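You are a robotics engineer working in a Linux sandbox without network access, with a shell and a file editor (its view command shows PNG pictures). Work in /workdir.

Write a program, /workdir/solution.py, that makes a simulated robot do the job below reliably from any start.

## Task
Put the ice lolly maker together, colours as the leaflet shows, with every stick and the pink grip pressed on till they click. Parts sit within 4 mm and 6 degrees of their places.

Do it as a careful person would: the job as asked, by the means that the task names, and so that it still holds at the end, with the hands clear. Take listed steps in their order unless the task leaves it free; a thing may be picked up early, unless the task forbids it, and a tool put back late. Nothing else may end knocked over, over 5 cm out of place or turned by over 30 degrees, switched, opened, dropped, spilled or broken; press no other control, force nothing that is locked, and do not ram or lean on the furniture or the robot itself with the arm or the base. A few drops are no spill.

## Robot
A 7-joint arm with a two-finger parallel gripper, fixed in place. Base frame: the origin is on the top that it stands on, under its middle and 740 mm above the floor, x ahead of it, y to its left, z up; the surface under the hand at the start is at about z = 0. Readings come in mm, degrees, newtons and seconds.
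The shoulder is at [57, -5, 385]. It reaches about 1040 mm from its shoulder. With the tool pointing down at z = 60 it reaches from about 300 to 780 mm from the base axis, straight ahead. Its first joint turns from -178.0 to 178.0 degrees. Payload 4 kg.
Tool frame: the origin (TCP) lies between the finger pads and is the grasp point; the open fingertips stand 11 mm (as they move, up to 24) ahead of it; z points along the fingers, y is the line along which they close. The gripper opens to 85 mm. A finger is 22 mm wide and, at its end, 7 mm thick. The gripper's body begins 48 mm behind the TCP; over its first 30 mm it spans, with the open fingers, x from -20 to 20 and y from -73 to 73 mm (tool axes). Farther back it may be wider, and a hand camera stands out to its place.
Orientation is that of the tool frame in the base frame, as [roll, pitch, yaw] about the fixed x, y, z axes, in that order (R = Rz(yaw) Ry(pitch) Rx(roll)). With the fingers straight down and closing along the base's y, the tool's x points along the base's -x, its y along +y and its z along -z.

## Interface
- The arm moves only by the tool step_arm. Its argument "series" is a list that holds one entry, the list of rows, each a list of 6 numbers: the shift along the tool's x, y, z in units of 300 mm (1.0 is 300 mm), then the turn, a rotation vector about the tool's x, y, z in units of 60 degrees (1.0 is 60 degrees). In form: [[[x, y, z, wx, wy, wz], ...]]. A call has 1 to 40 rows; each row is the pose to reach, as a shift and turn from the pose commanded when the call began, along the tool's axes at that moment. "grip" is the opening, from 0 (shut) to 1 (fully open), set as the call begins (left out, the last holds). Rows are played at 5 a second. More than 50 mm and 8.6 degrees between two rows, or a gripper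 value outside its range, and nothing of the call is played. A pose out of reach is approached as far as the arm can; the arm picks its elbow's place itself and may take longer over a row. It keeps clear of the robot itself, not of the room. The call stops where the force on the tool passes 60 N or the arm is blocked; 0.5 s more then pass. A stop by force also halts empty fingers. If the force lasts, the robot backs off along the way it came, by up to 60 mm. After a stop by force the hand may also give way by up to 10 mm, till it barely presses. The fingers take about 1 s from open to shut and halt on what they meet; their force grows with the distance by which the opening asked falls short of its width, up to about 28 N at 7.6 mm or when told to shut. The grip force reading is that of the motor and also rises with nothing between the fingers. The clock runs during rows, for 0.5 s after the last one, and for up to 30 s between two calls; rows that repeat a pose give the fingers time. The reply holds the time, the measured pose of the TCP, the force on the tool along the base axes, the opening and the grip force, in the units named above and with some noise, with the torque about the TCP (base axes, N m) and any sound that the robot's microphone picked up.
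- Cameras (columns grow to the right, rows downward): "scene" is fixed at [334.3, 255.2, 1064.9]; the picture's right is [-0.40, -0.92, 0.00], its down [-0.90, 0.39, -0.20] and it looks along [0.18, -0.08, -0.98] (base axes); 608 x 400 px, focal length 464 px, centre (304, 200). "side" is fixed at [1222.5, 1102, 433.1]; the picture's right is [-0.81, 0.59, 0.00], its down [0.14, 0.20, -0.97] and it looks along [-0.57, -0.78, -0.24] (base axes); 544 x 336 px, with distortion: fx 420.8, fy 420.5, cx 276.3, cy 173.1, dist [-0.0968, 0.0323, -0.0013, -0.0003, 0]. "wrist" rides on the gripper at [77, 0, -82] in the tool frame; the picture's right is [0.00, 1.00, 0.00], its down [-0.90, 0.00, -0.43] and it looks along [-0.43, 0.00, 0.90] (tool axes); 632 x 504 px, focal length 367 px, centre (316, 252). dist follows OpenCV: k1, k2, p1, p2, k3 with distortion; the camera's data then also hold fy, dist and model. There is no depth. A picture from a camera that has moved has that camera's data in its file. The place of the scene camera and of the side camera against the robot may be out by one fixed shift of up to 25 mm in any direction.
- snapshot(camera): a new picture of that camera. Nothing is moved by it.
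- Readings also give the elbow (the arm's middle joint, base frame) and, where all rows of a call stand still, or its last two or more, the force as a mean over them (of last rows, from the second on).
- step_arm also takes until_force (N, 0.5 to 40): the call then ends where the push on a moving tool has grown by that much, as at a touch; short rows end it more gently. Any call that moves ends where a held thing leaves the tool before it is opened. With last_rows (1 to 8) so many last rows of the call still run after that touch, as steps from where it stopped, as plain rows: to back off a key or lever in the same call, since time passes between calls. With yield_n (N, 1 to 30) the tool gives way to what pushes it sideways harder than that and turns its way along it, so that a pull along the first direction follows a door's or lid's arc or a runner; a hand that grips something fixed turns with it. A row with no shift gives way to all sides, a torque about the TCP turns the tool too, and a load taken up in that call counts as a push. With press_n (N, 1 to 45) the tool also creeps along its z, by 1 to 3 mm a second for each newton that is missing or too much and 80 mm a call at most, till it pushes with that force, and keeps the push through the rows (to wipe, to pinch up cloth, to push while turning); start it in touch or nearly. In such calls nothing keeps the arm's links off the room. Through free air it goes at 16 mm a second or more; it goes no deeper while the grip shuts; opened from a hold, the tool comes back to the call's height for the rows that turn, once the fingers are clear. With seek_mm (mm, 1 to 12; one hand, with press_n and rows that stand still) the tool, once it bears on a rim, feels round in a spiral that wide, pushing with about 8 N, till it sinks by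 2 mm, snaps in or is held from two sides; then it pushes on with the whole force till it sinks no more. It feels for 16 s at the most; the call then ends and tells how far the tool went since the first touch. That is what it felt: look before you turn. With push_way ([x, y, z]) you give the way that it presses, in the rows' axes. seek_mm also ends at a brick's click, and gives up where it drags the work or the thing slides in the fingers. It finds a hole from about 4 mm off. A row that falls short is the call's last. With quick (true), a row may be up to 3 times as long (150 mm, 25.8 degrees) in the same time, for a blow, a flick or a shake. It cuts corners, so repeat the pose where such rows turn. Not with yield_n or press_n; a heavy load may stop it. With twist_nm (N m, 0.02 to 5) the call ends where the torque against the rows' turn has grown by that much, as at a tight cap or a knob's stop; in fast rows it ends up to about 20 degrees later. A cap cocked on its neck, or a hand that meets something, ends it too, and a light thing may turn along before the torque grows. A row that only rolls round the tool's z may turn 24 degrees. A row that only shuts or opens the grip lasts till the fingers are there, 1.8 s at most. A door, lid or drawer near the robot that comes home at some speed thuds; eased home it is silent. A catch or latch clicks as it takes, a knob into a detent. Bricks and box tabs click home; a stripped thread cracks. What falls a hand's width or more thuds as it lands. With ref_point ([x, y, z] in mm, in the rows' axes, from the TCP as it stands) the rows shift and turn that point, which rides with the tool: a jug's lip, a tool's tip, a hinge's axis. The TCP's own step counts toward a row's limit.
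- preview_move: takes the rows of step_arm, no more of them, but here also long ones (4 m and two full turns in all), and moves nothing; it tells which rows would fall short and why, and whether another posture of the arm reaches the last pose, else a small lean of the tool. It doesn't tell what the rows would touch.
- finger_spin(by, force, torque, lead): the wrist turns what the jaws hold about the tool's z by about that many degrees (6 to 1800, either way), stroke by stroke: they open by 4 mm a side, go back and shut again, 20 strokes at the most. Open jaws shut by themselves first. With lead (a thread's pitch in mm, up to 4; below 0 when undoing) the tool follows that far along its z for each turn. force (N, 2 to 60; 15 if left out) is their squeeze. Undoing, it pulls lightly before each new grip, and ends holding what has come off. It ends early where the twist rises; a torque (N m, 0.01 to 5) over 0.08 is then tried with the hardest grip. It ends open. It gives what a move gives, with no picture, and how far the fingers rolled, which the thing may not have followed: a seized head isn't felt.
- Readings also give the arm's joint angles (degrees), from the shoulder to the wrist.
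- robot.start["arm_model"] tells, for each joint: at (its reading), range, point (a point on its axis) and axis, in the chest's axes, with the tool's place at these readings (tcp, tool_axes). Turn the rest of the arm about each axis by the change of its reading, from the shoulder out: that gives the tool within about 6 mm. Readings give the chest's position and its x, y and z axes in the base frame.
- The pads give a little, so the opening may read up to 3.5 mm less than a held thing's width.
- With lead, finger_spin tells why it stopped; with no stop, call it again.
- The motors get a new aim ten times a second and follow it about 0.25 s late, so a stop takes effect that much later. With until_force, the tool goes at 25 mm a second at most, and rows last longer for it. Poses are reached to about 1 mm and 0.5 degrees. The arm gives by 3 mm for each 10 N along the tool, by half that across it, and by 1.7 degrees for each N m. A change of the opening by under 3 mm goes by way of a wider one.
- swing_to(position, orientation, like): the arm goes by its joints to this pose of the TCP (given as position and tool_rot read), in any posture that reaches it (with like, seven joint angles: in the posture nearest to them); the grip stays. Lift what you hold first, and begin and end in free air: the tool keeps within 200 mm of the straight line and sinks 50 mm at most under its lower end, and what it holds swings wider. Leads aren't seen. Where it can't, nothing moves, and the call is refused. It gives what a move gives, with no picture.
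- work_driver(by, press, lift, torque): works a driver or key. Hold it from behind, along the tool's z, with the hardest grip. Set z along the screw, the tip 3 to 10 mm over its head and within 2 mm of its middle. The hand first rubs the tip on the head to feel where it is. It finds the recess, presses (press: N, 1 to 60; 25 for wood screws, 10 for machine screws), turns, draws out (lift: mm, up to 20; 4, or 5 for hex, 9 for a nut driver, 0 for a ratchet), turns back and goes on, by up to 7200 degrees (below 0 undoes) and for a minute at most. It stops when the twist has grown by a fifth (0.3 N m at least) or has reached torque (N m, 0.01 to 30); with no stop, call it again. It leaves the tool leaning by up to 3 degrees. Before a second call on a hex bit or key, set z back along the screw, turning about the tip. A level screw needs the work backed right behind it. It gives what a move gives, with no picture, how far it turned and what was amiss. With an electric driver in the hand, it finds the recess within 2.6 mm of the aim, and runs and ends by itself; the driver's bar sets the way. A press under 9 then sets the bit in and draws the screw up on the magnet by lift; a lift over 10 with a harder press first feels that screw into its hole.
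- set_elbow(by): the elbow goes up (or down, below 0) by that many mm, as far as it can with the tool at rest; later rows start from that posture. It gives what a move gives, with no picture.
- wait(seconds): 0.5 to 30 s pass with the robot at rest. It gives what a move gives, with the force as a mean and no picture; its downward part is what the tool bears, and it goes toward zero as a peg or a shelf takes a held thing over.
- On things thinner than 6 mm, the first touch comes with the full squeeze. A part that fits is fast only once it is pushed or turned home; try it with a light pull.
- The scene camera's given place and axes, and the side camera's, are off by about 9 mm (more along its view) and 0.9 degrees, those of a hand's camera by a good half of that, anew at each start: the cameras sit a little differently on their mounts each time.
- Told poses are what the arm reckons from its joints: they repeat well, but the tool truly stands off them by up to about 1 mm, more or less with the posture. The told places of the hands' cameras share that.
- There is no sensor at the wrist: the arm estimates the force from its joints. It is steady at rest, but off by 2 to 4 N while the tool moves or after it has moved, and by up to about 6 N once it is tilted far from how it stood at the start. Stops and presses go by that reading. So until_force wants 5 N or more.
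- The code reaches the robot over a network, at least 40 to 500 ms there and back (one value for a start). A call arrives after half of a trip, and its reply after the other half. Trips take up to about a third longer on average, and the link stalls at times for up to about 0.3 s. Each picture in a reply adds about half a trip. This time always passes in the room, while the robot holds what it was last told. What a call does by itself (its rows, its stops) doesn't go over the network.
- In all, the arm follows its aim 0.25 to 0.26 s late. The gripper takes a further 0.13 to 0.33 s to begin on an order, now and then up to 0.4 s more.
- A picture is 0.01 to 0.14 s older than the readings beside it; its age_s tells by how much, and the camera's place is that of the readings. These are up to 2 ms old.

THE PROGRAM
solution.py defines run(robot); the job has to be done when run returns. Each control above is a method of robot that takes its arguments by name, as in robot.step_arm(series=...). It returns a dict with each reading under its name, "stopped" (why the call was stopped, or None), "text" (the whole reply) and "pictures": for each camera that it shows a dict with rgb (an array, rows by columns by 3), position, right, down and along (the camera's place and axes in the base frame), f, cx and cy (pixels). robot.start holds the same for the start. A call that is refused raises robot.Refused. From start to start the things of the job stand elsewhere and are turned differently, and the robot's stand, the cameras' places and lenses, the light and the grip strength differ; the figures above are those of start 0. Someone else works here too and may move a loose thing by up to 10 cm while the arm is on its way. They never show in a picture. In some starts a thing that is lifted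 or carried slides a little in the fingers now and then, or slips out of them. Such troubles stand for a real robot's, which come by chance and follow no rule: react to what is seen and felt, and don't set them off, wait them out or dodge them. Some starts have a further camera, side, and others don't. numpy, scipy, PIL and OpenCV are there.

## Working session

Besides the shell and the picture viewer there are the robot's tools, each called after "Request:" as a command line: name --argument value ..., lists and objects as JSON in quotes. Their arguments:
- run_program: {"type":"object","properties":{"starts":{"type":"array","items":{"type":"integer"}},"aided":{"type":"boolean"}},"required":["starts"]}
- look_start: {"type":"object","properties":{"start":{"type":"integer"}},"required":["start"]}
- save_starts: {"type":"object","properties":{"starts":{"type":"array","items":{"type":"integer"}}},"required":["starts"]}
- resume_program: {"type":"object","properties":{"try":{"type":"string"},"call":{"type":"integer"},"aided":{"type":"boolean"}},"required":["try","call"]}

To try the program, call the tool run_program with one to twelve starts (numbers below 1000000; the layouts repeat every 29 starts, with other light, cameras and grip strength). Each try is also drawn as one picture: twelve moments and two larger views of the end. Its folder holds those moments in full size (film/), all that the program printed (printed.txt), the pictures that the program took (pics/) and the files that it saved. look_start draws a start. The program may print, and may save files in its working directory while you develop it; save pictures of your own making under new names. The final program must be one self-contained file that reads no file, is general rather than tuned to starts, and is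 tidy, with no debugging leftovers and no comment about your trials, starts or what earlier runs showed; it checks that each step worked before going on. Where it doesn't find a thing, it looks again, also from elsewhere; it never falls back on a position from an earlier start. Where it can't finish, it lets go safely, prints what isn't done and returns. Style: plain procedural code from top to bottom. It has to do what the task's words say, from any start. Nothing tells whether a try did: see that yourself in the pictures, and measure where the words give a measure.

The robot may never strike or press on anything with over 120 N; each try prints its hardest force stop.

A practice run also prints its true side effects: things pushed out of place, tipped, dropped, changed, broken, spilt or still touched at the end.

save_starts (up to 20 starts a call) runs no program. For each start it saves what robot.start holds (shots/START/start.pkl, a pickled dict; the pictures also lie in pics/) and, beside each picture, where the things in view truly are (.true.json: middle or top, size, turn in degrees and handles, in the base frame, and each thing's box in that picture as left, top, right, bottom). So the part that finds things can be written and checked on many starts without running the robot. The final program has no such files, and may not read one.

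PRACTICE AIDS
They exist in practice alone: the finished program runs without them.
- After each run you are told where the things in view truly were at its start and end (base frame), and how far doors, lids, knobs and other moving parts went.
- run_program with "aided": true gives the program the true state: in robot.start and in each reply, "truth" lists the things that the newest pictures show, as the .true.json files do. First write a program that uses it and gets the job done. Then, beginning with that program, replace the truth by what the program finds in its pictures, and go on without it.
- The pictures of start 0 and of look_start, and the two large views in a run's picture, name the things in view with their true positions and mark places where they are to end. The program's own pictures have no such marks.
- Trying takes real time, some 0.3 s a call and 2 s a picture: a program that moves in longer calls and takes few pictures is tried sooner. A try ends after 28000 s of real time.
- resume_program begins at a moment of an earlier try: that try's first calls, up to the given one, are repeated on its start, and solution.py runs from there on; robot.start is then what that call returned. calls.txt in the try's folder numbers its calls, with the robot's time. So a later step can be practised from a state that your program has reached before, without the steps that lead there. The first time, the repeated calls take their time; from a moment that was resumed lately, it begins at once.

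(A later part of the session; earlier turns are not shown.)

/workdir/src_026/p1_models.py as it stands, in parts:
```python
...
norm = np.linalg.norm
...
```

Request:
run_program --starts '[300,301,302,303,304,305,306,307,308,309,310,311]'

```text
start 300: the program ran to its end; ended at 824 s after 384 calls; force stops 0; side effects: none; picture: runs/026_start300/film.png
truly, at the start (base frame, mm): pale blue deck plate middle [103.0, 305.0, 33.0], turned 90.0 degrees; red lolly mould middle [458.0, 350.0, 60.0], turned -121.0 degrees; orange lolly mould middle [389.0, 347.0, 60.0], turned -25.0 degrees; yellow lolly mould middle [285.0, 380.0, 60.0], turned 90.0 degrees; green lolly mould middle [220.0, 300.0, 60.0], turned 90.0 degrees; blue lolly mould middle [220.0, 380.0, 60.0], turned 90.0 degrees; purple lolly mould middle [535.0, 383.0, 60.0], turned 5.0 degrees; red lolly stick middle [809.0, 230.0, 36.0], turned -5.0 degrees; orange lolly stick middle [620.0, 370.0, 74.0], turned 0.0 degrees; yellow lolly stick middle [620.0, 230.0, 74.0], turned 0.0 degrees; green lolly stick middle [773.0, 402.0, 36.0], turned 10.0 degrees; blue lolly stick middle [705.0, 230.0, 74.0], turned 0.0 degrees; purple lolly stick middle [695.0, 162.0, 36.0], turned -84.0 degrees; pink carrying grip middle [813.0, 318.0, 48.0], turned -74.0 degrees; white lolly stand middle [445.0, 235.0, 82.0], turned 0.0 degrees; walnut drying board middle [445.0, 290.0, 40.0], turned 0.0 degrees
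truly, at the end (base frame, mm): pale blue deck plate middle [447.0, 236.0, 105.0], turned 0.0 degrees; red lolly mould middle [381.0, 279.0, 68.0], turned 0.0 degrees; orange lolly mould middle [446.0, 279.0, 68.0], turned 180.0 degrees; yellow lolly mould middle [513.0, 279.0, 68.0], turned 0.0 degrees; green lolly mould middle [381.0, 193.0, 68.0], turned 0.0 degrees; blue lolly mould middle [447.0, 194.0, 68.0], turned -180.0 degrees; purple lolly mould middle [513.0, 193.0, 68.0], turned -180.0 degrees; red lolly stick middle [382.0, 279.0, 102.0], turned -180.0 degrees; orange lolly stick middle [445.0, 279.0, 102.0], turned -180.0 degrees; yellow lolly stick middle [514.0, 279.0, 102.0], turned 0.0 degrees; green lolly stick middle [381.0, 193.0, 102.0], turned -178.0 degrees; blue lolly stick middle [447.0, 194.0, 102.0], turned 0.0 degrees; purple lolly stick middle [513.0, 193.0, 101.0], turned -179.0 degrees; pink carrying grip middle [446.0, 235.0, 146.0], turned 180.0 degrees; white lolly stand middle [446.0, 235.0, 82.0], turned 0.0 degrees; walnut drying board middle [445.0, 290.0, 40.0], turned 0.0 degrees
The lolly maker is put together.

start 301: the program ran to its end; ended at 866 s after 383 calls; force stops 0; side effects: none; picture: runs/026_start301/film.png
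truly, at the start (base frame, mm): pale blue deck plate middle [779.0, 348.0, 33.0], turned -45.0 degrees; red lolly mould middle [610.0, 95.0, 60.0], turned -12.0 degrees; orange lolly mould middle [651.0, 416.0, 60.0], turned -124.0 degrees; yellow lolly mould middle [704.0, 166.0, 60.0], turned -45.0 degrees; green lolly mould middle [693.0, 269.0, 60.0], turned -45.0 degrees; blue lolly mould middle [750.0, 212.0, 60.0], turned -45.0 degrees; purple lolly mould middle [647.0, 223.0, 60.0], turned -45.0 degrees; red lolly stick middle [350.0, -74.0, 74.0], turned -135.0 degrees; orange lolly stick middle [460.0, -64.0, 74.0], turned -135.0 degrees; yellow lolly stick middle [564.0, 0.0, 37.0], turned 65.0 degrees; green lolly stick middle [240.0, -79.0, 36.0], turned 147.0 degrees; blue lolly stick middle [301.0, -25.0, 74.0], turned -135.0 degrees; purple lolly stick middle [410.0, -14.0, 74.0], turned -135.0 degrees; pink carrying grip middle [303.0, -179.0, 48.0], turned -177.0 degrees; white lolly stand middle [488.0, 155.0, 82.0], turned -135.0 degrees; walnut drying board middle [527.0, 117.0, 40.0], turned -135.0 degrees
truly, at the end (base frame, mm): pale blue deck plate middle [490.0, 156.0, 105.0], turned 45.0 degrees; red lolly mould middle [566.0, 171.0, 68.0], turned 45.0 degrees; orange lolly mould middle [520.0, 125.0, 68.0], turned -135.0 degrees; yellow lolly mould middle [473.0, 78.0, 68.0], turned -135.0 degrees; green lolly mould middle [506.0, 232.0, 68.0], turned 45.0 degrees; blue lolly mould middle [460.0, 186.0, 68.0], turned 45.0 degrees; purple lolly mould middle [412.0, 138.0, 68.0], turned 45.0 degrees; red lolly stick middle [567.0, 172.0, 102.0], turned 45.0 degrees; orange lolly stick middle [520.0, 126.0, 102.0], turned 45.0 degrees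; yellow lolly stick middle [473.0, 78.0, 102.0], turned 45.0 degrees; green lolly stick middle [506.0, 232.0, 101.0], turned 45.0 degrees; blue lolly stick middle [460.0, 186.0, 101.0], turned -135.0 degrees; purple lolly stick middle [413.0, 139.0, 102.0], turned 45.0 degrees; pink carrying grip middle [489.0, 156.0, 146.0], turned -135.0 degrees; walnut drying board middle [527.0, 117.0, 40.0], turned -135.0 degrees; white lolly stand middle [489.0, 156.0, 82.0], turned -135.0 degrees
The lolly maker is put together.

start 302: the program ran to its end; ended at 1114 s after 489 calls; force stops 0; side effects: none; picture: runs/026_start302/film.png
truly, at the start (base frame, mm): pale blue deck plate middle [779.0, 348.0, 33.0], turned -45.0 degrees; red lolly mould middle [590.0, 279.0, 60.0], turned -45.0 degrees; orange lolly mould middle [636.0, 325.0, 60.0], turned -45.0 degrees; yellow lolly mould middle [628.0, 119.0, 60.0], turned -101.0 degrees; green lolly mould middle [693.0, 269.0, 60.0], turned -45.0 degrees; blue lolly mould middle [750.0, 212.0, 60.0], turned -45.0 degrees; purple lolly mould middle [647.0, 223.0, 60.0], turned -45.0 degrees; red lolly stick middle [186.0, -116.0, 38.0], turned -45.0 degrees; orange lolly stick middle [574.0, 56.0, 36.0], turned -117.0 degrees; yellow lolly stick middle [539.0, -12.0, 36.0], turned 157.0 degrees; green lolly stick middle [365.0, -200.0, 36.0], turned 93.0 degrees; blue lolly stick middle [222.0, 212.0, 28.0], turned 134.0 degrees; purple lolly stick middle [410.0, -14.0, 74.0], turned -135.0 degrees; pink carrying grip middle [290.0, -112.0, 48.0], turned -20.0 degrees; lolly leaflet middle [783.0, -51.0, 133.0], turned -130.0 degrees; walnut drying board middle [527.0, 117.0, 40.0], turned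 -135.0 degrees
truly, at the end (base frame, mm): pale blue deck plate middle [489.0, 156.0, 105.0], turned 45.0 degrees; red lolly mould middle [567.0, 171.0, 68.0], turned 45.0 degrees; orange lolly mould middle [519.0, 124.0, 68.0], turned -135.0 degrees; yellow lolly mould middle [473.0, 78.0, 68.0], turned -135.0 degrees; green lolly mould middle [506.0, 233.0, 68.0], turned 45.0 degrees; blue lolly mould middle [458.0, 185.0, 68.0], turned -135.0 degrees; purple lolly mould middle [412.0, 139.0, 68.0], turned 45.0 degrees; red lolly stick middle [566.0, 171.0, 102.0], turned -135.0 degrees; orange lolly stick middle [520.0, 125.0, 102.0], turned 45.0 degrees; yellow lolly stick middle [473.0, 78.0, 102.0], turned 45.0 degrees; green lolly stick middle [506.0, 233.0, 102.0], turned -134.0 degrees; blue lolly stick middle [458.0, 186.0, 101.0], turned -135.0 degrees; purple lolly stick middle [412.0, 139.0, 101.0], turned 45.0 degrees; pink carrying grip middle [488.0, 156.0, 146.0], turned -135.0 degrees; white lolly stand middle [488.0, 156.0, 82.0], turned -135.0 degrees; walnut drying board middle [527.0, 117.0, 40.0], turned -135.0 degrees
orange stick: the arm stopped on its way
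The lolly maker is put together.

start 303: the program ran to its end; ended at 806 s after 396 calls; force stops 0; side effects: none; picture: runs/026_start303/film.png
truly, at the start (base frame, mm): pale blue deck plate middle [318.0, 160.0, 33.0], turned 44.0 degrees; red lolly mould middle [357.0, -46.0, 60.0], turned 45.0 degrees; orange lolly mould middle [235.0, 10.0, 60.0], turned -84.0 degrees; yellow lolly mould middle [470.0, 67.0, 60.0], turned 45.0 degrees; green lolly mould middle [517.0, 32.0, 60.0], turned 162.0 degrees; blue lolly mould middle [612.0, -32.0, 60.0], turned -160.0 degrees; purple lolly mould middle [414.0, 11.0, 60.0], turned 45.0 degrees; red lolly stick middle [858.0, -298.0, 36.0], turned -69.0 degrees; orange lolly stick middle [608.0, -118.0, 36.0], turned 95.0 degrees; yellow lolly stick middle [601.0, -276.0, 74.0], turned -45.0 degrees; green lolly stick middle [689.0, -384.0, 69.0], turned 30.0 degrees; blue lolly stick middle [542.0, -301.0, 34.0], turned -180.0 degrees; purple lolly stick middle [651.0, -226.0, 74.0], turned -45.0 degrees; pink carrying grip middle [786.0, -374.0, 48.0], turned -53.0 degrees; lolly leaflet middle [699.0, 99.0, 133.0], turned -47.0 degrees; walnut drying board middle [520.0, -110.0, 40.0], turned -45.0 degrees
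truly, at the end (base frame, mm): pale blue deck plate middle [481.0, -149.0, 105.0], turned 135.0 degrees; red lolly mould middle [465.0, -73.0, 68.0], turned -45.0 degrees; orange lolly mould middle [512.0, -119.0, 68.0], turned -45.0 degrees; yellow lolly mould middle [558.0, -166.0, 68.0], turned -45.0 degrees; green lolly mould middle [403.0, -133.0, 68.0], turned 135.0 degrees; blue lolly mould middle [450.0, -180.0, 68.0], turned 135.0 degrees; purple lolly mould middle [496.0, -227.0, 68.0], turned 135.0 degrees; red lolly stick middle [465.0, -73.0, 102.0], turned -46.0 degrees; orange lolly stick middle [512.0, -120.0, 102.0], turned -45.0 degrees; yellow lolly stick middle [558.0, -167.0, 102.0], turned -45.0 degrees; green lolly stick middle [403.0, -133.0, 101.0], turned 135.0 degrees; blue lolly stick middle [450.0, -181.0, 101.0], turned 135.0 degrees; purple lolly stick middle [496.0, -227.0, 101.0], turned -45.0 degrees; pink carrying grip middle [481.0, -149.0, 146.0], turned 135.0 degrees; white lolly stand middle [481.0, -149.0, 82.0], turned -45.0 degrees; walnut drying board middle [520.0, -110.0, 40.0], turned -45.0 degrees
The lolly maker is put together.

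start 304: the program ran to its end; ended at 991 s after 471 calls; force stops 0; side effects: none; picture: runs/026_start304/film.png
truly, at the start (base frame, mm): pale blue deck plate middle [305.0, 797.0, 33.0], turned 0.0 degrees; red lolly mould middle [220.0, 615.0, 60.0], turned 0.0 degrees; orange lolly mould middle [220.0, 680.0, 60.0], turned 0.0 degrees; yellow lolly mould middle [380.0, 615.0, 60.0], turned 0.0 degrees; green lolly mould middle [300.0, 680.0, 60.0], turned 0.0 degrees; blue lolly mould middle [380.0, 680.0, 60.0], turned 0.0 degrees; purple lolly mould middle [349.0, 334.0, 60.0], turned -7.0 degrees; red lolly stick middle [300.0, 195.0, 74.0], turned -90.0 degrees; orange lolly stick middle [388.0, 557.0, 36.0], turned -108.0 degrees; yellow lolly stick middle [316.0, 41.0, 38.0], turned 11.0 degrees; green lolly stick middle [444.0, 326.0, 18.0], turned -86.0 degrees; blue lolly stick middle [350.0, 433.0, 36.0], turned -144.0 degrees; purple lolly stick middle [426.0, 114.0, 38.0], turned 71.0 degrees; pink carrying grip middle [228.0, 84.0, 48.0], turned 3.0 degrees
truly, at the end (base frame, mm): pale blue deck plate middle [236.0, 456.0, 105.0], turned -90.0 degrees; red lolly mould middle [280.0, 523.0, 68.0], turned 90.0 degrees; orange lolly mould middle [279.0, 456.0, 68.0], turned 90.0 degrees; yellow lolly mould middle [280.0, 390.0, 68.0], turned 90.0 degrees; green lolly mould middle [194.0, 523.0, 68.0], turned -90.0 degrees; blue lolly mould middle [194.0, 457.0, 68.0], turned 90.0 degrees; purple lolly mould middle [194.0, 391.0, 68.0], turned -90.0 degrees; red lolly stick middle [280.0, 524.0, 102.0], turned -90.0 degrees; orange lolly stick middle [279.0, 456.0, 102.0], turned -90.0 degrees; yellow lolly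 stick middle [280.0, 391.0, 102.0], turned -90.0 degrees; green lolly stick middle [194.0, 524.0, 101.0], turned -90.0 degrees; blue lolly stick middle [194.0, 458.0, 101.0], turned 90.0 degrees; purple lolly stick middle [194.0, 392.0, 101.0], turned 90.0 degrees; pink carrying grip middle [236.0, 456.0, 146.0], turned 90.0 degrees; white lolly stand middle [236.0, 456.0, 82.0], turned -90.0 degrees; walnut drying board middle [290.0, 455.0, 40.0], turned -90.0 degrees
yellow stick: the yellow stick isn't where it was
The lolly maker is put together.

start 305: the program ran to its end; ended at 994 s after 407 calls; force stops 0; side effects: none; picture: runs/026_start305/film.png
truly, at the start (base frame, mm): pale blue deck plate middle [744.0, 313.0, 33.0], turned -45.0 degrees; red lolly mould middle [624.0, 101.0, 60.0], turned 132.0 degrees; orange lolly mould middle [601.0, 290.0, 60.0], turned -45.0 degrees; yellow lolly mould middle [668.0, 131.0, 60.0], turned -45.0 degrees; green lolly mould middle [658.0, 233.0, 60.0], turned -45.0 degrees; blue lolly mould middle [714.0, 177.0, 60.0], turned -45.0 degrees; purple lolly mould middle [612.0, 187.0, 60.0], turned -45.0 degrees; red lolly stick middle [298.0, -255.0, 36.0], turned 106.0 degrees; orange lolly stick middle [480.0, -46.0, 36.0], turned 141.0 degrees; yellow lolly stick middle [554.0, 37.0, 36.0], turned -142.0 degrees; green lolly stick middle [364.0, -159.0, 74.0], turned -135.0 degrees; blue lolly stick middle [220.0, -94.0, 36.0], turned 137.0 degrees; purple lolly stick middle [514.0, -216.0, 16.0], turned -23.0 degrees; pink carrying grip middle [213.0, -196.0, 48.0], turned 162.0 degrees; white lolly stand middle [453.0, 120.0, 82.0], turned -135.0 degrees
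truly, at the end (base frame, mm): pale blue deck plate middle [453.0, 122.0, 105.0], turned -135.0 degrees; red lolly mould middle [530.0, 138.0, 68.0], turned 45.0 degrees; orange lolly mould middle [483.0, 91.0, 68.0], turned 45.0 degrees; yellow lolly mould middle [437.0, 45.0, 68.0], turned 45.0 degrees; green lolly mould middle [468.0, 199.0, 68.0], turned 45.0 degrees; blue lolly mould middle [423.0, 153.0, 68.0], turned -135.0 degrees; purple lolly mould middle [375.0, 106.0, 68.0], turned 45.0 degrees; red lolly stick middle [530.0, 138.0, 102.0], turned 44.0 degrees; orange lolly stick middle [483.0, 91.0, 102.0], turned -135.0 degrees; yellow lolly stick middle [436.0, 45.0, 102.0], turned 44.0 degrees; green lolly stick middle [469.0, 199.0, 102.0], turned 45.0 degrees; blue lolly stick middle [423.0, 153.0, 101.0], turned 46.0 degrees; purple lolly stick middle [375.0, 105.0, 101.0], turned 45.0 degrees; pink carrying grip middle [453.0, 121.0, 146.0], turned -135.0 degrees; white lolly stand middle [453.0, 121.0, 82.0], turned -135.0 degrees; walnut drying board middle [491.0, 81.0, 40.0], turned -135.0 degrees
The lolly maker is put together.

start 306: the program ran to its end; ended at 997 s after 460 calls; force stops 0; side effects: none; picture: runs/026_start306/film.png
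truly, at the start (base frame, mm): pale blue deck plate middle [779.0, 348.0, 33.0], turned -45.0 degrees; red lolly mould middle [590.0, 279.0, 60.0], turned -45.0 degrees; orange lolly mould middle [593.0, 360.0, 60.0], turned -134.0 degrees; yellow lolly mould middle [704.0, 166.0, 60.0], turned -45.0 degrees; green lolly mould middle [693.0, 269.0, 60.0], turned -45.0 degrees; blue lolly mould middle [750.0, 212.0, 60.0], turned -45.0 degrees; purple lolly mould middle [652.0, 119.0, 60.0], turned -126.0 degrees; red lolly stick middle [548.0, 4.0, 36.0], turned -137.0 degrees; orange lolly stick middle [291.0, -137.0, 36.0], turned -143.0 degrees; yellow lolly stick middle [599.0, 70.0, 36.0], turned -20.0 degrees; green lolly stick middle [225.0, -44.0, 36.0], turned 21.0 degrees; blue lolly stick middle [271.0, 67.0, 28.0], turned -45.0 degrees; purple lolly stick middle [321.0, 90.0, 34.0], turned 134.0 degrees; pink carrying grip middle [300.0, -202.0, 48.0], turned 52.0 degrees; white lolly stand middle [488.0, 155.0, 82.0], turned -135.0 degrees; walnut drying board middle [527.0, 117.0, 40.0], turned -135.0 degrees
truly, at the end (base frame, mm): pale blue deck plate middle [489.0, 154.0, 105.0], turned -136.0 degrees; red lolly mould middle [566.0, 169.0, 68.0], turned 44.0 degrees; orange lolly mould middle [518.0, 123.0, 68.0], turned 44.0 degrees; yellow lolly mould middle [471.0, 76.0, 68.0], turned 45.0 degrees; green lolly mould middle [506.0, 231.0, 68.0], turned 44.0 degrees; blue lolly mould middle [458.0, 184.0, 68.0], turned -136.0 degrees; purple lolly mould middle [412.0, 138.0, 68.0], turned -136.0 degrees; red lolly stick middle [567.0, 169.0, 102.0], turned -135.0 degrees; orange lolly stick middle [518.0, 122.0, 102.0], turned -136.0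 degrees; yellow lolly stick middle [471.0, 76.0, 102.0], turned -135.0 degrees; green lolly stick middle [506.0, 231.0, 101.0], turned 43.0 degrees; blue lolly stick middle [458.0, 183.0, 102.0], turned 45.0 degrees; purple lolly stick middle [412.0, 138.0, 101.0], turned 45.0 degrees; pink carrying grip middle [488.0, 155.0, 146.0], turned -135.0 degrees; white lolly stand middle [488.0, 155.0, 82.0], turned -135.0 degrees; walnut drying board middle [527.0, 117.0, 40.0], turned -135.0 degrees
The lolly maker is put together.

start 307: the program ran to its end; ended at 1207 s after 704 calls; force stops 0; side effects: none; picture: runs/026_start307/film.png
truly, at the start (base frame, mm): pale blue deck plate middle [305.0, 197.0, 33.0], turned 0.0 degrees; red lolly mould middle [220.0, 15.0, 60.0], turned 0.0 degrees; orange lolly mould middle [220.0, 80.0, 60.0], turned 0.0 degrees; yellow lolly mould middle [380.0, 15.0, 60.0], turned 0.0 degrees; green lolly mould middle [300.0, 80.0, 60.0], turned 0.0 degrees; blue lolly mould middle [167.0, 38.0, 60.0], turned -88.0 degrees; purple lolly mould middle [348.0, -123.0, 60.0], turned -63.0 degrees; red lolly stick middle [358.0, -221.0, 36.0], turned -132.0 degrees; orange lolly stick middle [370.0, -320.0, 74.0], turned -90.0 degrees; yellow lolly stick middle [408.0, -517.0, 36.0], turned -76.0 degrees; green lolly stick middle [370.0, -405.0, 74.0], turned -90.0 degrees; blue lolly stick middle [73.0, -447.0, 28.0], turned 164.0 degrees; purple lolly stick middle [203.0, -469.0, 36.0], turned 145.0 degrees; pink carrying grip middle [332.0, -482.0, 48.0], turned 78.0 degrees; white lolly stand middle [235.0, -145.0, 82.0], turned -90.0 degrees
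truly, at the end (base frame, mm): pale blue deck plate middle [234.0, -146.0, 105.0], turned -90.0 degrees; red lolly mould middle [278.0, -80.0, 68.0], turned -90.0 degrees; orange lolly mould middle [277.0, -146.0, 68.0], turned -90.0 degrees; yellow lolly mould middle [278.0, -212.0, 68.0], turned -90.0 degrees; green lolly mould middle [191.0, -81.0, 68.0], turned -90.0 degrees; blue lolly mould middle [191.0, -147.0, 68.0], turned -89.0 degrees; purple lolly mould middle [191.0, -212.0, 68.0], turned -90.0 degrees; red lolly stick middle [278.0, -81.0, 102.0], turned -89.0 degrees; orange lolly stick middle [277.0, -146.0, 102.0], turned -89.0 degrees; yellow lolly stick middle [278.0, -213.0, 102.0], turned 90.0 degrees; green lolly stick middle [191.0, -81.0, 102.0], turned 90.0 degrees; blue lolly stick middle [191.0, -148.0, 101.0], turned -89.0 degrees; purple lolly stick middle [191.0, -212.0, 102.0], turned 90.0 degrees; pink carrying grip middle [235.0, -145.0, 146.0], turned 90.0 degrees; white lolly stand middle [235.0, -145.0, 82.0], turned -90.0 degrees; walnut drying board middle [290.0, -145.0, 40.0], turned -90.0 degrees
blue stick: the blue stick isn't where it was
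The lolly maker is put together.

start 308: the program ran to its end; ended at 875 s after 417 calls; force stops 0; side effects: none; picture: runs/026_start308/film.png
truly, at the start (base frame, mm): pale blue deck plate middle [897.0, -105.0, 33.0], turned -90.0 degrees; red lolly mould middle [715.0, -20.0, 60.0], turned -90.0 degrees; orange lolly mould middle [780.0, -20.0, 60.0], turned -90.0 degrees; yellow lolly mould middle [662.0, -160.0, 60.0], turned 103.0 degrees; green lolly mould middle [780.0, -100.0, 60.0], turned -90.0 degrees; blue lolly mould middle [780.0, -180.0, 60.0], turned -90.0 degrees; purple lolly mould middle [715.0, -100.0, 60.0], turned -90.0 degrees; red lolly stick middle [481.0, -195.0, 36.0], turned -90.0 degrees; orange lolly stick middle [244.0, -229.0, 38.0], turned 3.0 degrees; yellow lolly stick middle [363.0, 28.0, 36.0], turned -89.0 degrees; green lolly stick middle [183.0, 206.0, 16.0], turned -153.0 degrees; blue lolly stick middle [572.0, -187.0, 36.0], turned 31.0 degrees; purple lolly stick middle [380.0, -100.0, 74.0], turned 180.0 degrees; pink carrying grip middle [176.0, -32.0, 48.0], turned -48.0 degrees
truly, at the end (base frame, mm): pale blue deck plate middle [555.0, -35.0, 105.0], turned -179.0 degrees; red lolly mould middle [622.0, -78.0, 68.0], turned 1.0 degrees; orange lolly mould middle [555.0, -78.0, 68.0], turned -180.0 degrees; yellow lolly mould middle [490.0, -79.0, 68.0], turned 1.0 degrees; green lolly mould middle [620.0, 10.0, 68.0], turned -180.0 degrees; blue lolly mould middle [554.0, 9.0, 68.0], turned -179.0 degrees; purple lolly mould middle [488.0, 7.0, 68.0], turned 1.0 degrees; red lolly stick middle [622.0, -78.0, 102.0], turned -179.0 degrees; orange lolly stick middle [555.0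, -78.0, 102.0], turned -179.0 degrees; yellow lolly stick middle [490.0, -79.0, 102.0], turned -179.0 degrees; green lolly stick middle [621.0, 10.0, 102.0], turned -180.0 degrees; blue lolly stick middle [554.0, 9.0, 101.0], turned 0.0 degrees; purple lolly stick middle [489.0, 7.0, 102.0], turned -179.0 degrees; pink carrying grip middle [555.0, -35.0, 146.0], turned -180.0 degrees; white lolly stand middle [555.0, -35.0, 82.0], turned -180.0 degrees; walnut drying board middle [555.0, -90.0, 40.0], turned 180.0 degrees
The lolly maker is put together.

start 309: the program ran to its end; ended at 915 s after 419 calls; force stops 0; side effects: none; picture: runs/026_start309/film.png
truly, at the start (base frame, mm): pale blue deck plate middle [103.0, 305.0, 33.0], turned 90.0 degrees; red lolly mould middle [392.0, 337.0, 60.0], turned 10.0 degrees; orange lolly mould middle [220.0, 220.0, 60.0], turned 90.0 degrees; yellow lolly mould middle [465.0, 358.0, 60.0], turned -170.0 degrees; green lolly mould middle [340.0, 409.0, 60.0], turned -21.0 degrees; blue lolly mould middle [220.0, 380.0, 60.0], turned 90.0 degrees; purple lolly mould middle [285.0, 300.0, 60.0], turned 90.0 degrees; red lolly stick middle [809.0, 217.0, 36.0], turned 167.0 degrees; orange lolly stick middle [620.0, 370.0, 74.0], turned 0.0 degrees; yellow lolly stick middle [673.0, 173.0, 36.0], turned 101.0 degrees; green lolly stick middle [783.0, 424.0, 38.0], turned 178.0 degrees; blue lolly stick middle [705.0, 230.0, 74.0], turned 0.0 degrees; purple lolly stick middle [620.0, 300.0, 74.0], turned 0.0 degrees; pink carrying grip middle [805.0, 338.0, 48.0], turned -2.0 degrees; white lolly stand middle [445.0, 235.0, 82.0], turned 0.0 degrees; walnut drying board middle [445.0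, 290.0, 40.0], turned 0.0 degrees
truly, at the end (base frame, mm): pale blue deck plate middle [444.0, 233.0, 105.0], turned 0.0 degrees; red lolly mould middle [377.0, 276.0, 68.0], turned 0.0 degrees; orange lolly mould middle [445.0, 277.0, 68.0], turned -180.0 degrees; yellow lolly mould middle [511.0, 275.0, 68.0], turned 0.0 degrees; green lolly mould middle [378.0, 190.0, 68.0], turned 0.0 degrees; blue lolly mould middle [443.0, 190.0, 68.0], turned 0.0 degrees; purple lolly mould middle [509.0, 189.0, 68.0], turned 0.0 degrees; red lolly stick middle [378.0, 276.0, 102.0], turned 0.0 degrees; orange lolly stick middle [445.0, 277.0, 102.0], turned 180.0 degrees; yellow lolly stick middle [511.0, 275.0, 102.0], turned 0.0 degrees; green lolly stick middle [379.0, 190.0, 102.0], turned 0.0 degrees; blue lolly stick middle [442.0, 190.0, 101.0], turned 0.0 degrees; purple lolly stick middle [509.0, 189.0, 101.0], turned 0.0 degrees; pink carrying grip middle [444.0, 234.0, 146.0], turned 180.0 degrees; white lolly stand middle [444.0, 234.0, 82.0], turned 0.0 degrees; walnut drying board middle [445.0, 290.0, 40.0], turned 0.0 degrees
The lolly maker is put together.

start 310: the program ran to its end; ended at 1088 s after 475 calls; force stops 0; side effects: none; picture: runs/026_start310/film.png
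truly, at the start (base frame, mm): pale blue deck plate middle [779.0, 348.0, 33.0], turned -45.0 degrees; red lolly mould middle [590.0, 279.0, 60.0], turned -45.0 degrees; orange lolly mould middle [599.0, 364.0, 60.0], turned -135.0 degrees; yellow lolly mould middle [704.0, 166.0, 60.0], turned -45.0 degrees; green lolly mould middle [641.0, 158.0, 60.0], turned 130.0 degrees; blue lolly mould middle [750.0, 212.0, 60.0], turned -45.0 degrees; purple lolly mould middle [498.0, 23.0, 60.0], turned -151.0 degrees; red lolly stick middle [195.0, -132.0, 38.0], turned -39.0 degrees; orange lolly stick middle [332.0, 71.0, 42.0], turned 48.0 degrees; yellow lolly stick middle [568.0, -27.0, 38.0], turned 46.0 degrees; green lolly stick middle [346.0, -184.0, 36.0], turned -146.0 degrees; blue lolly stick middle [266.0, -116.0, 48.0], turned 162.0 degrees; purple lolly stick middle [606.0, 98.0, 36.0], turned 161.0 degrees; pink carrying grip middle [250.0, 6.0, 48.0], turned 78.0 degrees; lolly leaflet middle [701.0, -117.0, 133.0], turned -132.0 degrees
truly, at the end (base frame, mm): pale blue deck plate middle [486.0, 156.0, 105.0], turned 45.0 degrees; red lolly mould middle [563.0, 172.0, 68.0], turned 46.0 degrees; orange lolly mould middle [517.0, 126.0, 68.0], turned -134.0 degrees; yellow lolly mould middle [470.0, 79.0, 68.0], turned 45.0 degrees; green lolly mould middle [501.0, 233.0, 68.0], turned -135.0 degrees; blue lolly mould middle [455.0, 186.0, 68.0], turned 45.0 degrees; purple lolly mould middle [408.0, 139.0, 68.0], turned -135.0 degrees; red lolly stick middle [564.0, 172.0, 102.0], turned -134.0 degrees; orange lolly stick middle [517.0, 126.0, 102.0], turned -134.0 degrees; yellow lolly stick middle [471.0, 79.0, 102.0], turned -135.0 degrees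; green lolly stick middle [502.0, 233.0, 102.0], turned 45.0 degrees; blue lolly stick middle [455.0, 186.0, 101.0], turned 45.0 degrees; purple lolly stick middle [409.0, 139.0, 102.0], turned 45.0 degrees; pink carrying grip middle [487.0, 156.0, 146.0], turned 45.0 degrees; white lolly stand middle [487.0, 156.0, 82.0], turned -135.0 degrees; walnut drying board middle [527.0, 117.0, 40.0], turned -135.0 degrees
blue stick: the blue stick isn't where it was
purple stick: the purple stick isn't where it was
The lolly maker is put together.

start 311: the program ran to its end; ended at 896 s after 398 calls; force stops 0; side effects: none; picture: runs/026_start311/film.png
truly, at the start (base frame, mm): pale blue deck plate middle [760.0, 431.0, 33.0], turned -55.0 degrees; red lolly mould middle [626.0, 315.0, 60.0], turned -45.0 degrees; orange lolly mould middle [672.0, 360.0, 60.0], turned -45.0 degrees; yellow lolly mould middle [739.0, 201.0, 60.0], turned -45.0 degrees; green lolly mould middle [728.0, 304.0, 60.0], turned -45.0 degrees; blue lolly mould middle [785.0, 247.0, 60.0], turned -45.0 degrees; purple lolly mould middle [668.0, 91.0, 60.0], turned -11.0 degrees; red lolly stick middle [273.0, -68.0, 36.0], turned 24.0 degrees; orange lolly stick middle [495.0, -28.0, 74.0], turned -135.0 degrees; yellow lolly stick middle [368.0, -189.0, 36.0], turned 0.0 degrees; green lolly stick middle [608.0, 33.0, 36.0], turned -14.0 degrees; blue lolly stick middle [336.0, 11.0, 74.0], turned -135.0 degrees; purple lolly stick middle [542.0, 31.0, 36.0], turned 129.0 degrees; pink carrying grip middle [325.0, -113.0, 48.0], turned -45.0 degrees; white lolly stand middle [523.0, 191.0, 82.0], turned -135.0 degrees; walnut drying board middle [562.0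, 152.0, 40.0], turned -135.0 degrees
truly, at the end (base frame, mm): pale blue deck plate middle [524.0, 190.0, 105.0], turned 45.0 degrees; red lolly mould middle [601.0, 206.0, 68.0], turned 44.0 degrees; orange lolly mould middle [554.0, 160.0, 68.0], turned -135.0 degrees; yellow lolly mould middle [508.0, 113.0, 68.0], turned 45.0 degrees; green lolly mould middle [540.0, 267.0, 68.0], turned 45.0 degrees; blue lolly mould middle [493.0, 221.0, 68.0], turned 45.0 degrees; purple lolly mould middle [447.0, 174.0, 68.0], turned 45.0 degrees; red lolly stick middle [601.0, 207.0, 102.0], turned 45.0 degrees; orange lolly stick middle [554.0, 160.0, 102.0], turned 45.0 degrees; yellow lolly stick middle [507.0, 113.0, 102.0], turned -135.0 degrees; green lolly stick middle [540.0, 267.0, 101.0], turned 43.0 degrees; blue lolly stick middle [493.0, 221.0, 101.0], turned -135.0 degrees; purple lolly stick middle [447.0, 173.0, 101.0], turned 46.0 degrees; pink carrying grip middle [523.0, 190.0, 146.0], turned -134.0 degrees; white lolly stand middle [523.0, 190.0, 82.0], turned -135.0 degrees; walnut drying board middle [562.0, 152.0, 40.0], turned -135.0 degrees
pale deck: the fingers met something on their way to the pale deck
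The lolly maker is put together.
```

```bash
cd /workdir && md5sum solution.py; ls runs/026_start302 runs/026_start302/film; head -c 1500 runs/026_start302/calls.txt; for s in 300 301 302 303 304 305 306 307 308 309 310 311; do echo $s $(grep -c -i "snap[^s]" runs/026_start$s/calls.txt) $(grep -c -i "thud" runs/026_start$s/calls.txt); done
```

```text
5c7558f104cd61c1ccd5648ea8b63b6b  solution.py
runs/026_start302:
calls.txt
film
film.png
pics
printed.txt
solution.py

runs/026_start302/film:
00_0s.png
01_54s.png
02_91s.png
03_133s.png
04_191s.png
05_267s.png
06_371s.png
07_514s.png
08_717s.png
09_839s.png
10_982s.png
11_1114s.png
1 4.2 s swing_to
2 4.4 s snapshot
3 10.8 s swing_to
4 11.0 s snapshot
5 15.3 s swing_to
6 15.5 s snapshot
7 20.0 s swing_to
8 24.2 s swing_to
9 24.4 s snapshot
10 28.3 s swing_to
11 28.5 s snapshot
12 32.8 s swing_to
13 32.9 s snapshot
14 37.9 s swing_to
15 38.1 s snapshot
16 48.4 s step_arm
17 54.0 s swing_to
18 58.9 s swing_to
19 61.0 s step_arm
20 61.1 s snapshot
21 62.9 s step_arm
22 65.6 s step_arm
23 67.7 s step_arm
24 69.7 s step_arm
25 70.8 s step_arm
26 74.4 s step_arm
27 74.6 s snapshot
28 76.3 s step_arm
29 79.9 s swing_to
30 83.5 s swing_to
31 84.8 s step_arm
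32 85.0 s snapshot
33 86.7 s step_arm
34 91.2 s step_arm
35 92.8 s step_arm
36 93.7 s step_arm
37 95.0 s step_arm
38 96.8 s step_arm
39 96.9 s snapshot
40 99.2 s step_arm
41 105.4 s swing_to
42 111.5 s swing_to
43 111.7 s snapshot
44 113.0 s step_arm
45 115.7 s step_arm
46 117.8 s step_arm
47 119.8 s step_arm
48 122.4 s step_arm
49 125.0 s step_arm
50 125.2 s snapshot
51 131.6 s swing_to
52 132.9 s step_arm
53 133.1 s snapshot
54 134.8 s step_arm
55 140.5 s step_arm
56 142.2 s step_arm
57 143.1 s step_arm
58 144.4 s step_arm
59 146.1 s step_arm
60 146.3 s snapshot
61 148.2 s step_arm
62 150.8 s swing_to
63 150.9 s snapshot
64 152.2 s step_arm
65 154.9 s step_arm
66 157.0 s step_arm
67 159.0 s step_arm
68 161.7 s step_arm
69 164.3 s step_arm
70 164.5 s snapshot
71 167.8 s swing_to
72 170.6 s swing_to
73 171.9 s step_arm
74 172.1 s snapshot
75 173.9 s step_arm
76 179.6 s step_arm
77 181.3 s step_arm
78 182.2 s 300 0 0
301 0 0
302 0 0
303 0 0
304 0 0
305 0 0
306 0 0
307 0 0
308 0 0
309 0 0
310 0 0
311 0 0
```

View /workdir/runs/026_start311/film.png

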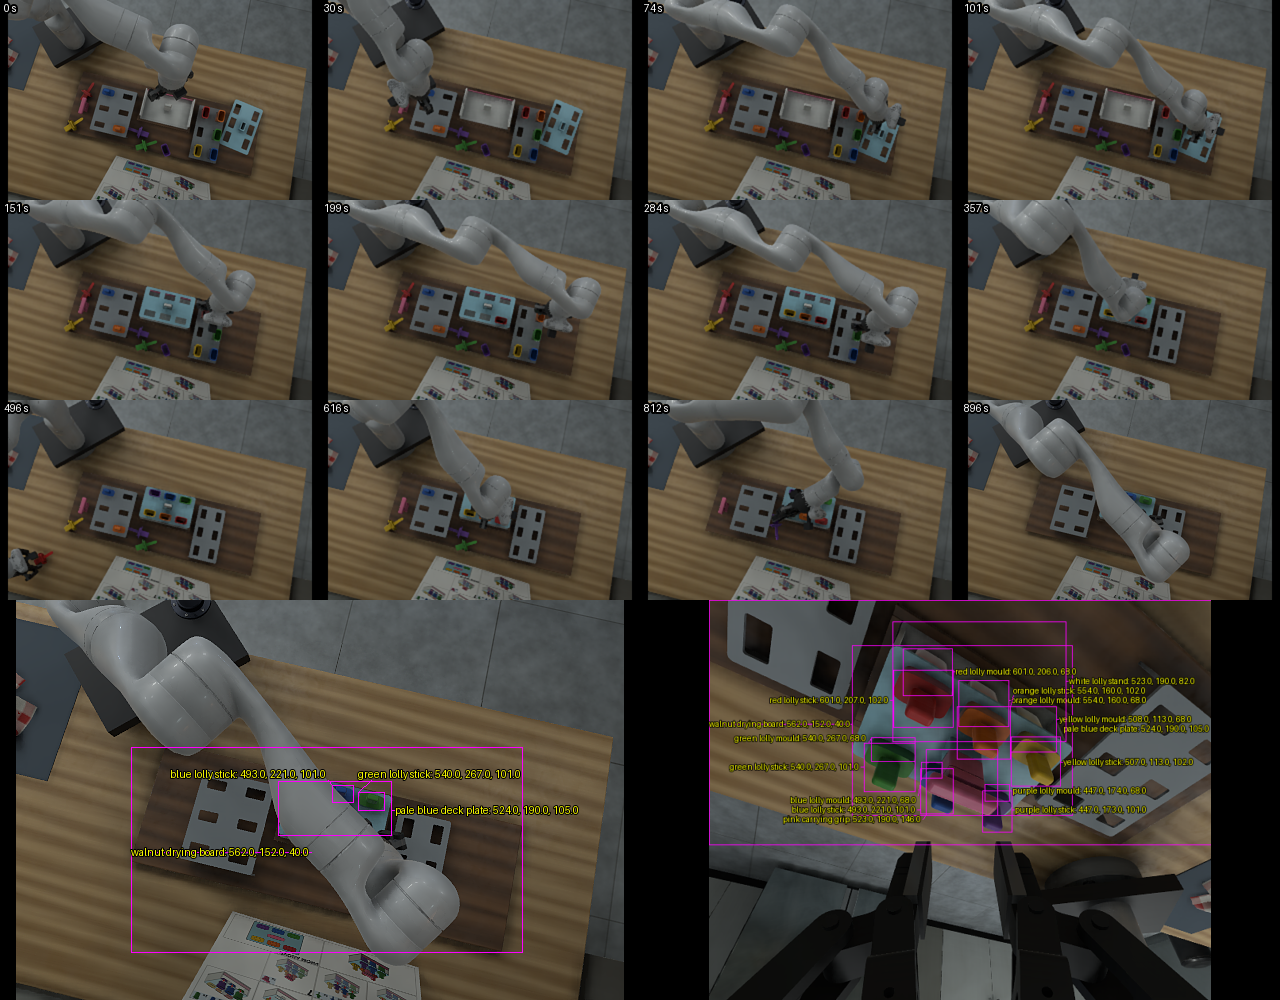

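```bash
cd /workdir && ls runs/026_start302/pics | head -5; ls runs/026_start302/pics | wc -l; cat runs/026_start302/printed.txt | cut -c1-200 | head; cat > ends026.py <<'EOF'
import numpy as np
# order: stand, deck, 6 moulds, 6 sticks, grip   (x, y, z, yaw) as printed by the run
E={
300:"446 235 82 0;447 236 105 0;381 279 68 0;446 279 68 180;513 279 68 0;381 193 68 0;447 194 68 -180;513 193 68 -180;382 279 102 -180;445 279 102 -180;514 279 102 0;381 193 102 -178;447 194 102 0;513 193 101 -179;446 235 146 180",
301:"489 156 82 -135;490 156 105 45;566 171 68 45;520 125 68 -135;473 78 68 -135;506 232 68 45;460 186 68 45;412 138 68 45;567 172 102 45;520 126 102 45;473 78 102 45;506 232 101 45;460 186 101 -135;413 139 102 45;489 156 146 -135",
302:"488 156 82 -135;489 156 105 45;567 171 68 45;519 124 68 -135;473 78 68 -135;506 233 68 45;458 185 68 -135;412 139 68 45;566 171 102 -135;520 125 102 45;473 78 102 45;506 233 102 -134;458 186 101 -135;412 139 101 45;488 156 146 -135",
303:"481 -149 82 -45;481 -149 105 135;465 -73 68 -45;512 -119 68 -45;558 -166 68 -45;403 -133 68 135;450 -180 68 135;496 -227 68 135;465 -73 102 -46;512 -120 102 -45;558 -167 102 -45;403 -133 101 135;450 -181 101 135;496 -227 101 -45;481 -149 146 135",
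304:"236 456 82 -90;236 456 105 -90;280 523 68 90;279 456 68 90;280 390 68 90;194 523 68 -90;194 457 68 90;194 391 68 -90;280 524 102 -90;279 456 102 -90;280 391 102 -90;194 524 101 -90;194 458 101 90;194 392 101 90;236 456 146 90",
305:"453 121 82 -135;453 122 105 -135;530 138 68 45;483 91 68 45;437 45 68 45;468 199 68 45;423 153 68 -135;375 106 68 45;530 138 102 44;483 91 102 -135;436 45 102 44;469 199 102 45;423 153 101 46;375 105 101 45;453 121 146 -135",
306:"488 155 82 -135;489 154 105 -136;566 169 68 44;518 123 68 44;471 76 68 45;506 231 68 44;458 184 68 -136;412 138 68 -136;567 169 102 -135;518 122 102 -136;471 76 102 -135;506 231 101 43;458 183 102 45;412 138 101 45;488 155 146 -135",
307:"235 -145 82 -90;234 -146 105 -90;278 -80 68 -90;277 -146 68 -90;278 -212 68 -90;191 -81 68 -90;191 -147 68 -89;191 -212 68 -90;278 -81 102 -89;277 -146 102 -89;278 -213 102 90;191 -81 102 90;191 -148 101 -89;191 -212 102 90;235 -145 146 90",
308:"555 -35 82 -180;555 -35 105 -179;622 -78 68 1;555 -78 68 -180;490 -79 68 1;620 10 68 -180;554 9 68 -179;488 7 68 1;622 -78 102 -179;555 -78 102 -179;490 -79 102 -179;621 10 102 -180;554 9 101 0;489 7 102 -179;555 -35 146 -180",
309:"444 234 82 0;444 233 105 0;377 276 68 0;445 277 68 -180;511 275 68 0;378 190 68 0;443 190 68 0;509 189 68 0;378 276 102 0;445 277 102 180;511 275 102 0;379 190 102 0;442 190 101 0;509 189 101 0;444 234 146 180",
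310:"487 156 82 -135;486 156 105 45;563 172 68 46;517 126 68 -134;470 79 68 45;501 233 68 -135;455 186 68 45;408 139 68 -135;564 172 102 -134;517 126 102 -134;471 79 102 -135;502 233 102 45;455 186 101 45;409 139 102 45;487 156 146 45",
311:"523 190 82 -135;524 190 105 45;601 206 68 44;554 160 68 -135;508 113 68 45;540 267 68 45;493 221 68 45;447 174 68 45;601 207 102 45;554 160 102 45;507 113 102 -135;540 267 101 43;493 221 101 -135;447 173 101 46;523 190 146 -134"}
def check(E):
    H=[(-66,43),(0,43),(66,43),(-66,-43),(0,-43),(66,-43)]
    W=np.array([(0,0,105)]+[(*h,68) for h in H]+[(*h,101.5) for h in H]+[(0,0,146)],float)
    for s,t in E.items():
        a=np.array([r.split() for r in t.split(';')],float); y=np.radians(a[0,3]); R=np.array([[np.cos(y),-np.sin(y)],[np.sin(y),np.cos(y)]])
        d=np.c_[(a[1:,:2]-a[0,:2])@R,a[1:,2]]-W; ang=(a[1:,3]-a[0,3]+90)%180-90
        print(s,'max offset %.1f mm'%np.linalg.norm(d,axis=1).max(),'max turn',abs(ang).max())
if __name__=='__main__': check(E)
EOF
python3 ends026.py
```

```text
000_scene.json
000_scene.png
000_side.json
000_side.png
000_wrist.json
192
orange stick: the arm stopped on its way
The lolly maker is put together.
300 max offset 2.3 mm max turn 2.0
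301 max offset 1.7 mm max turn 0.0
302 max offset 2.3 mm max turn 1.0
303 max offset 1.8 mm max turn 1.0
304 max offset 2.3 mm max turn 0.0
305 max offset 1.7 mm max turn 1.0
306 max offset 3.0 mm max turn 2.0
307 max offset 3.2 mm max turn 1.0
308 max offset 2.2 mm max turn 1.0
309 max offset 2.3 mm max turn 0.0
310 max offset 2.3 mm max turn 1.0
311 max offset 1.4 mm max turn 2.0
```

```bash
cd /workdir && cat rp.py | head -60; awk '{print $2, $4}' runs/026_start307/calls.txt | awk 'NR>1{d=$1-p; if(d>15) print NR,$1,$2,d} {p=$1}'; echo; awk '{print $4}' runs/026_start307/calls.txt | sort | uniq -c; grep -n wait runs/026_start30[27]/calls.txt runs/026_start311/calls.txt
```

```text
"replay of the snapshots of a run"
from dv import *
def snaps(run):
    d=glob.glob(f'/workdir/runs/{run}*')[0]
    log=[e for e in pickle.load(open(d+'/log.pkl','rb')) if e['tag']=='snap']
    files=sorted((f for f in glob.glob(d+'/pics/*_wrist.png') if not f.endswith('000_wrist.png')),key=lambda f:int(f.split('/')[-1].split('_')[0]))
    assert len(log)==len(files),(len(log),len(files))
    return {e['pics']:dict(e,file=f) for e,f in zip(log,files)}
def view_of(e):
    c=e['cell']; c['robot']=None; c.setdefault('views',{}); c.setdefault('plan',PLAN); c.setdefault('sought',set())
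    return hand_view(c,pic(e['file']),c['opening'])
def held_after(S_,p):
    "the hold as it was fitted from picture p"
    e=S_[p]; n,h=e['cell']['held']
    if p+1 in S_ and S_[p+1]['cell']['held']: h=S_[p+1]['cell']['held'][1]
    return n,h
def holdpic(e,n,h,box=(206,130,426,400),s=1.2):
    v=view_of(e)
    a=draw(v,[(shape_of(n),v['tool']@h)],s,box); b=cv2.resize(labim(without_twin(v,n))[box[1]:box[3],box[0]:box[2]],a.shape[1::-1],interpolation=0)
    cv2.putText(a,f"{e['file'].split('/')[-3][4:]} p{e['pics']}",(3,14),0,.45,(255,255,255),1)
    return np.vstack([a,b])

    115 snapshot
    341 step_arm
    121 swing_to
      1 wait
runs/026_start302/calls.txt:284:284 647.0 s wait
runs/026_start307/calls.txt:329:329 695.3 s wait
runs/026_start311/calls.txt:25:25 74.4 s wait
```

```bash
cd /workdir && cat sheet.py; for s in 300 301 302 303 304 305 306 307 308 309 310 311; do echo $s $(wc -l < runs/026_start$s/calls.txt); done; sed -n 268,296p runs/026_start302/calls.txt; ls runs/026_start302/pics | grep png | tr '\n' ' '; echo; sed -n 14,40p runs/026_start311/calls.txt
```

```text
import sys,cv2,numpy as np
def sheet(files,dst,cols=2,s=1.25,gain=None):
    ims=[]
    for f in files:
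        im=cv2.imread(f) if isinstance(f,str) else f
        g=gain or min(2.0,235/np.percentile(im,99.5))
        im=np.clip(im*float(g),0,255).astype(np.uint8)
        im=cv2.resize(im,None,fx=s,fy=s,interpolation=cv2.INTER_CUBIC if s>1 else cv2.INTER_AREA)
        if isinstance(f,str): cv2.putText(im,f.split('/')[-1][:-4],(6,18),0,.55,(0,255,255),1)
        ims.append(im)
    H=max(i.shape[0] for i in ims); W=max(i.shape[1] for i in ims)
    ims=[np.pad(i,((0,H-i.shape[0]),(0,W-i.shape[1]),(0,0))) for i in ims]
    while len(ims)%cols: ims.append(np.zeros_like(ims[0]))
    cv2.imwrite(dst,np.vstack([np.hstack(ims[i:i+cols]) for i in range(0,len(ims),cols)]))
if __name__=='__main__':
    sheet(sys.argv[4:],sys.argv[1],int(sys.argv[2]),float(sys.argv[3]))
300 384
301 383
302 485
303 395
304 471
305 407
306 460
307 578
308 417
309 419
310 475
311 398
268 611.2 s swing_to
269 615.0 s swing_to
270 615.2 s snapshot
271 616.6 s step_arm
272 619.3 s step_arm
273 621.4 s step_arm
274 623.1 s step_arm
275 624.2 s step_arm
276 627.9 s step_arm
277 628.0 s snapshot
278 632.0 s step_arm
279 635.4 s swing_to
280 637.8 s swing_to
281 640.7 s swing_to
282 643.7 s swing_to
283 645.4 s step_arm
284 647.0 s wait
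285 648.6 s step_arm
286 651.2 s swing_to
287 653.7 s swing_to
288 655.0 s step_arm
289 655.2 s snapshot
290 667.9 s step_arm
291 671.1 s step_arm
292 673.4 s step_arm
293 674.3 s step_arm
294 675.5 s step_arm
295 677.3 s step_arm
296 677.5 s snapshot
000_scene.png 000_side.png 000_wrist.png 002_wrist.png 005_wrist.png 007_wrist.png 011_wrist.png 014_wrist.png 016_wrist.png 019_wrist.png 027_wrist.png 036_wrist.png 042_wrist.png 052_wrist.png 058_wrist.png 067_wrist.png 071_wrist.png 079_wrist.png 083_wrist.png 091_wrist.png 096_wrist.png 104_wrist.png 109_wrist.png 117_wrist.png 122_wrist.png 130_wrist.png 133_wrist.png 141_wrist.png 146_wrist.png 154_wrist.png 157_wrist.png 165_wrist.png 170_wrist.png 177_wrist.png 181_wrist.png 189_wrist.png 193_wrist.png 201_wrist.png 208_wrist.png 215_wrist.png 220_wrist.png 227_wrist.png 229_wrist.png 235_wrist.png 243_wrist.png 248_wrist.png 256_wrist.png 262_wrist.png 269_wrist.png 273_wrist.png 281_wrist.png 286_wrist.png 293_wrist.png 297_wrist.png 300_wrist.png 307_wrist.png 310_wrist.png 315_wrist.png 322_wrist.png 339_wrist.png 346_wrist.png 351_wrist.png 358_wrist.png 362_wrist.png 370_wrist.png 375_wrist.png 382_wrist.png 388_wrist.png 395_wrist.png 400_wrist.png 408_wrist.png 412_wrist.png 419_wrist.png 423_wrist.png 431_wrist.png 436_wrist.png 444_wrist.png 449_wrist.png 456_wrist.png 461_wrist.png 468_wrist.png 472_wrist.png 479_wrist.png 485_wrist.png 492_wrist.png 496_wrist.png 503_wrist.png 509_wrist.png 516_wrist.png 519_wrist.png 526_wrist.png 532_wrist.png 539_wrist.png 541_wrist.png 543_wrist.png 545_wrist.png 
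14 39.5 s snapshot
15 45.0 s swing_to
16 45.2 s snapshot
17 56.7 s step_arm
18 62.7 s swing_to
19 64.1 s step_arm
20 64.3 s snapshot
21 66.0 s step_arm
22 68.8 s step_arm
23 71.0 s step_arm
24 72.7 s step_arm
25 74.4 s wait
26 76.3 s swing_to
27 76.5 s snapshot
28 82.0 s swing_to
29 87.0 s swing_to
30 87.2 s snapshot
31 89.5 s step_arm
32 94.4 s swing_to
33 99.0 s swing_to
34 99.2 s snapshot
35 100.8 s step_arm
36 103.6 s step_arm
37 105.7 s step_arm
38 107.7 s step_arm
39 109.1 s step_arm
40 112.8 s step_arm
```

```bash
cd /workdir && P=runs/026_start302/pics; Q=runs/026_start311/pics; ls $Q | grep png | sed -n 9,17p | tr '\n' ' '; F=$(ls $Q/*_wrist.png | sed -n 9,12p); python3 sheet.py v/s026.png 4 0.55 $P/307_wrist.png $P/310_wrist.png $P/315_wrist.png $P/322_wrist.png $F
```

```text
019_wrist.png 022_wrist.png 028_wrist.png 037_wrist.png 041_wrist.png 047_wrist.png 056_wrist.png 063_wrist.png 071_wrist.png 
```

View /workdir/v/s026.png

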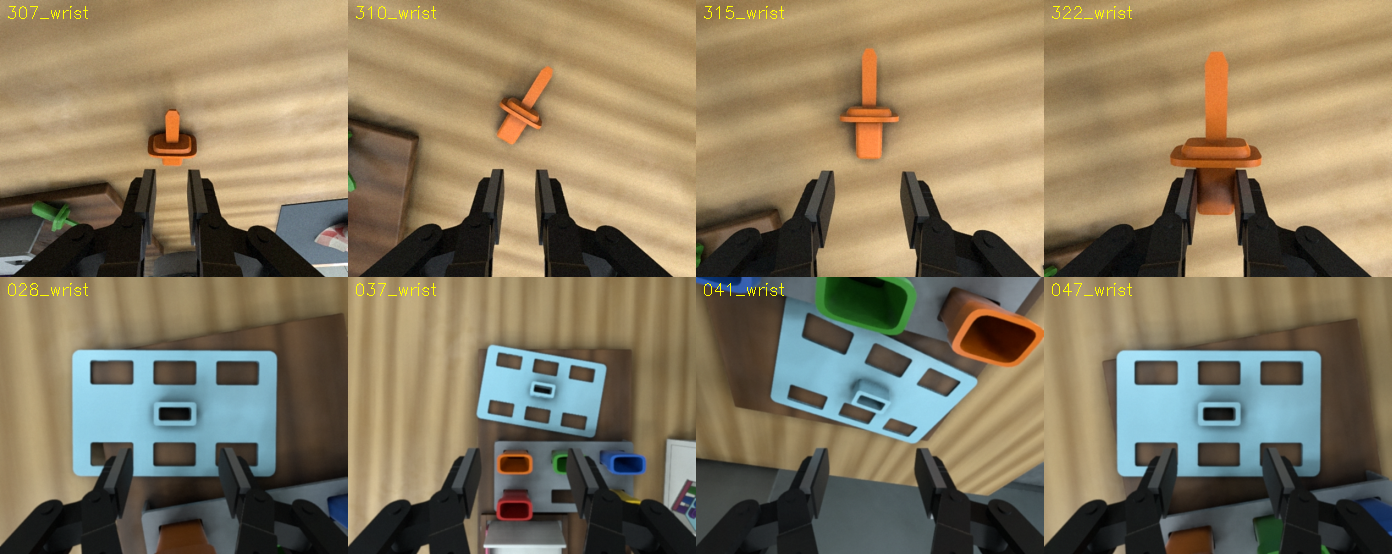

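```bash
cd /workdir; md5sum solution.py
```

```text
5c7558f104cd61c1ccd5648ea8b63b6b  solution.py
```

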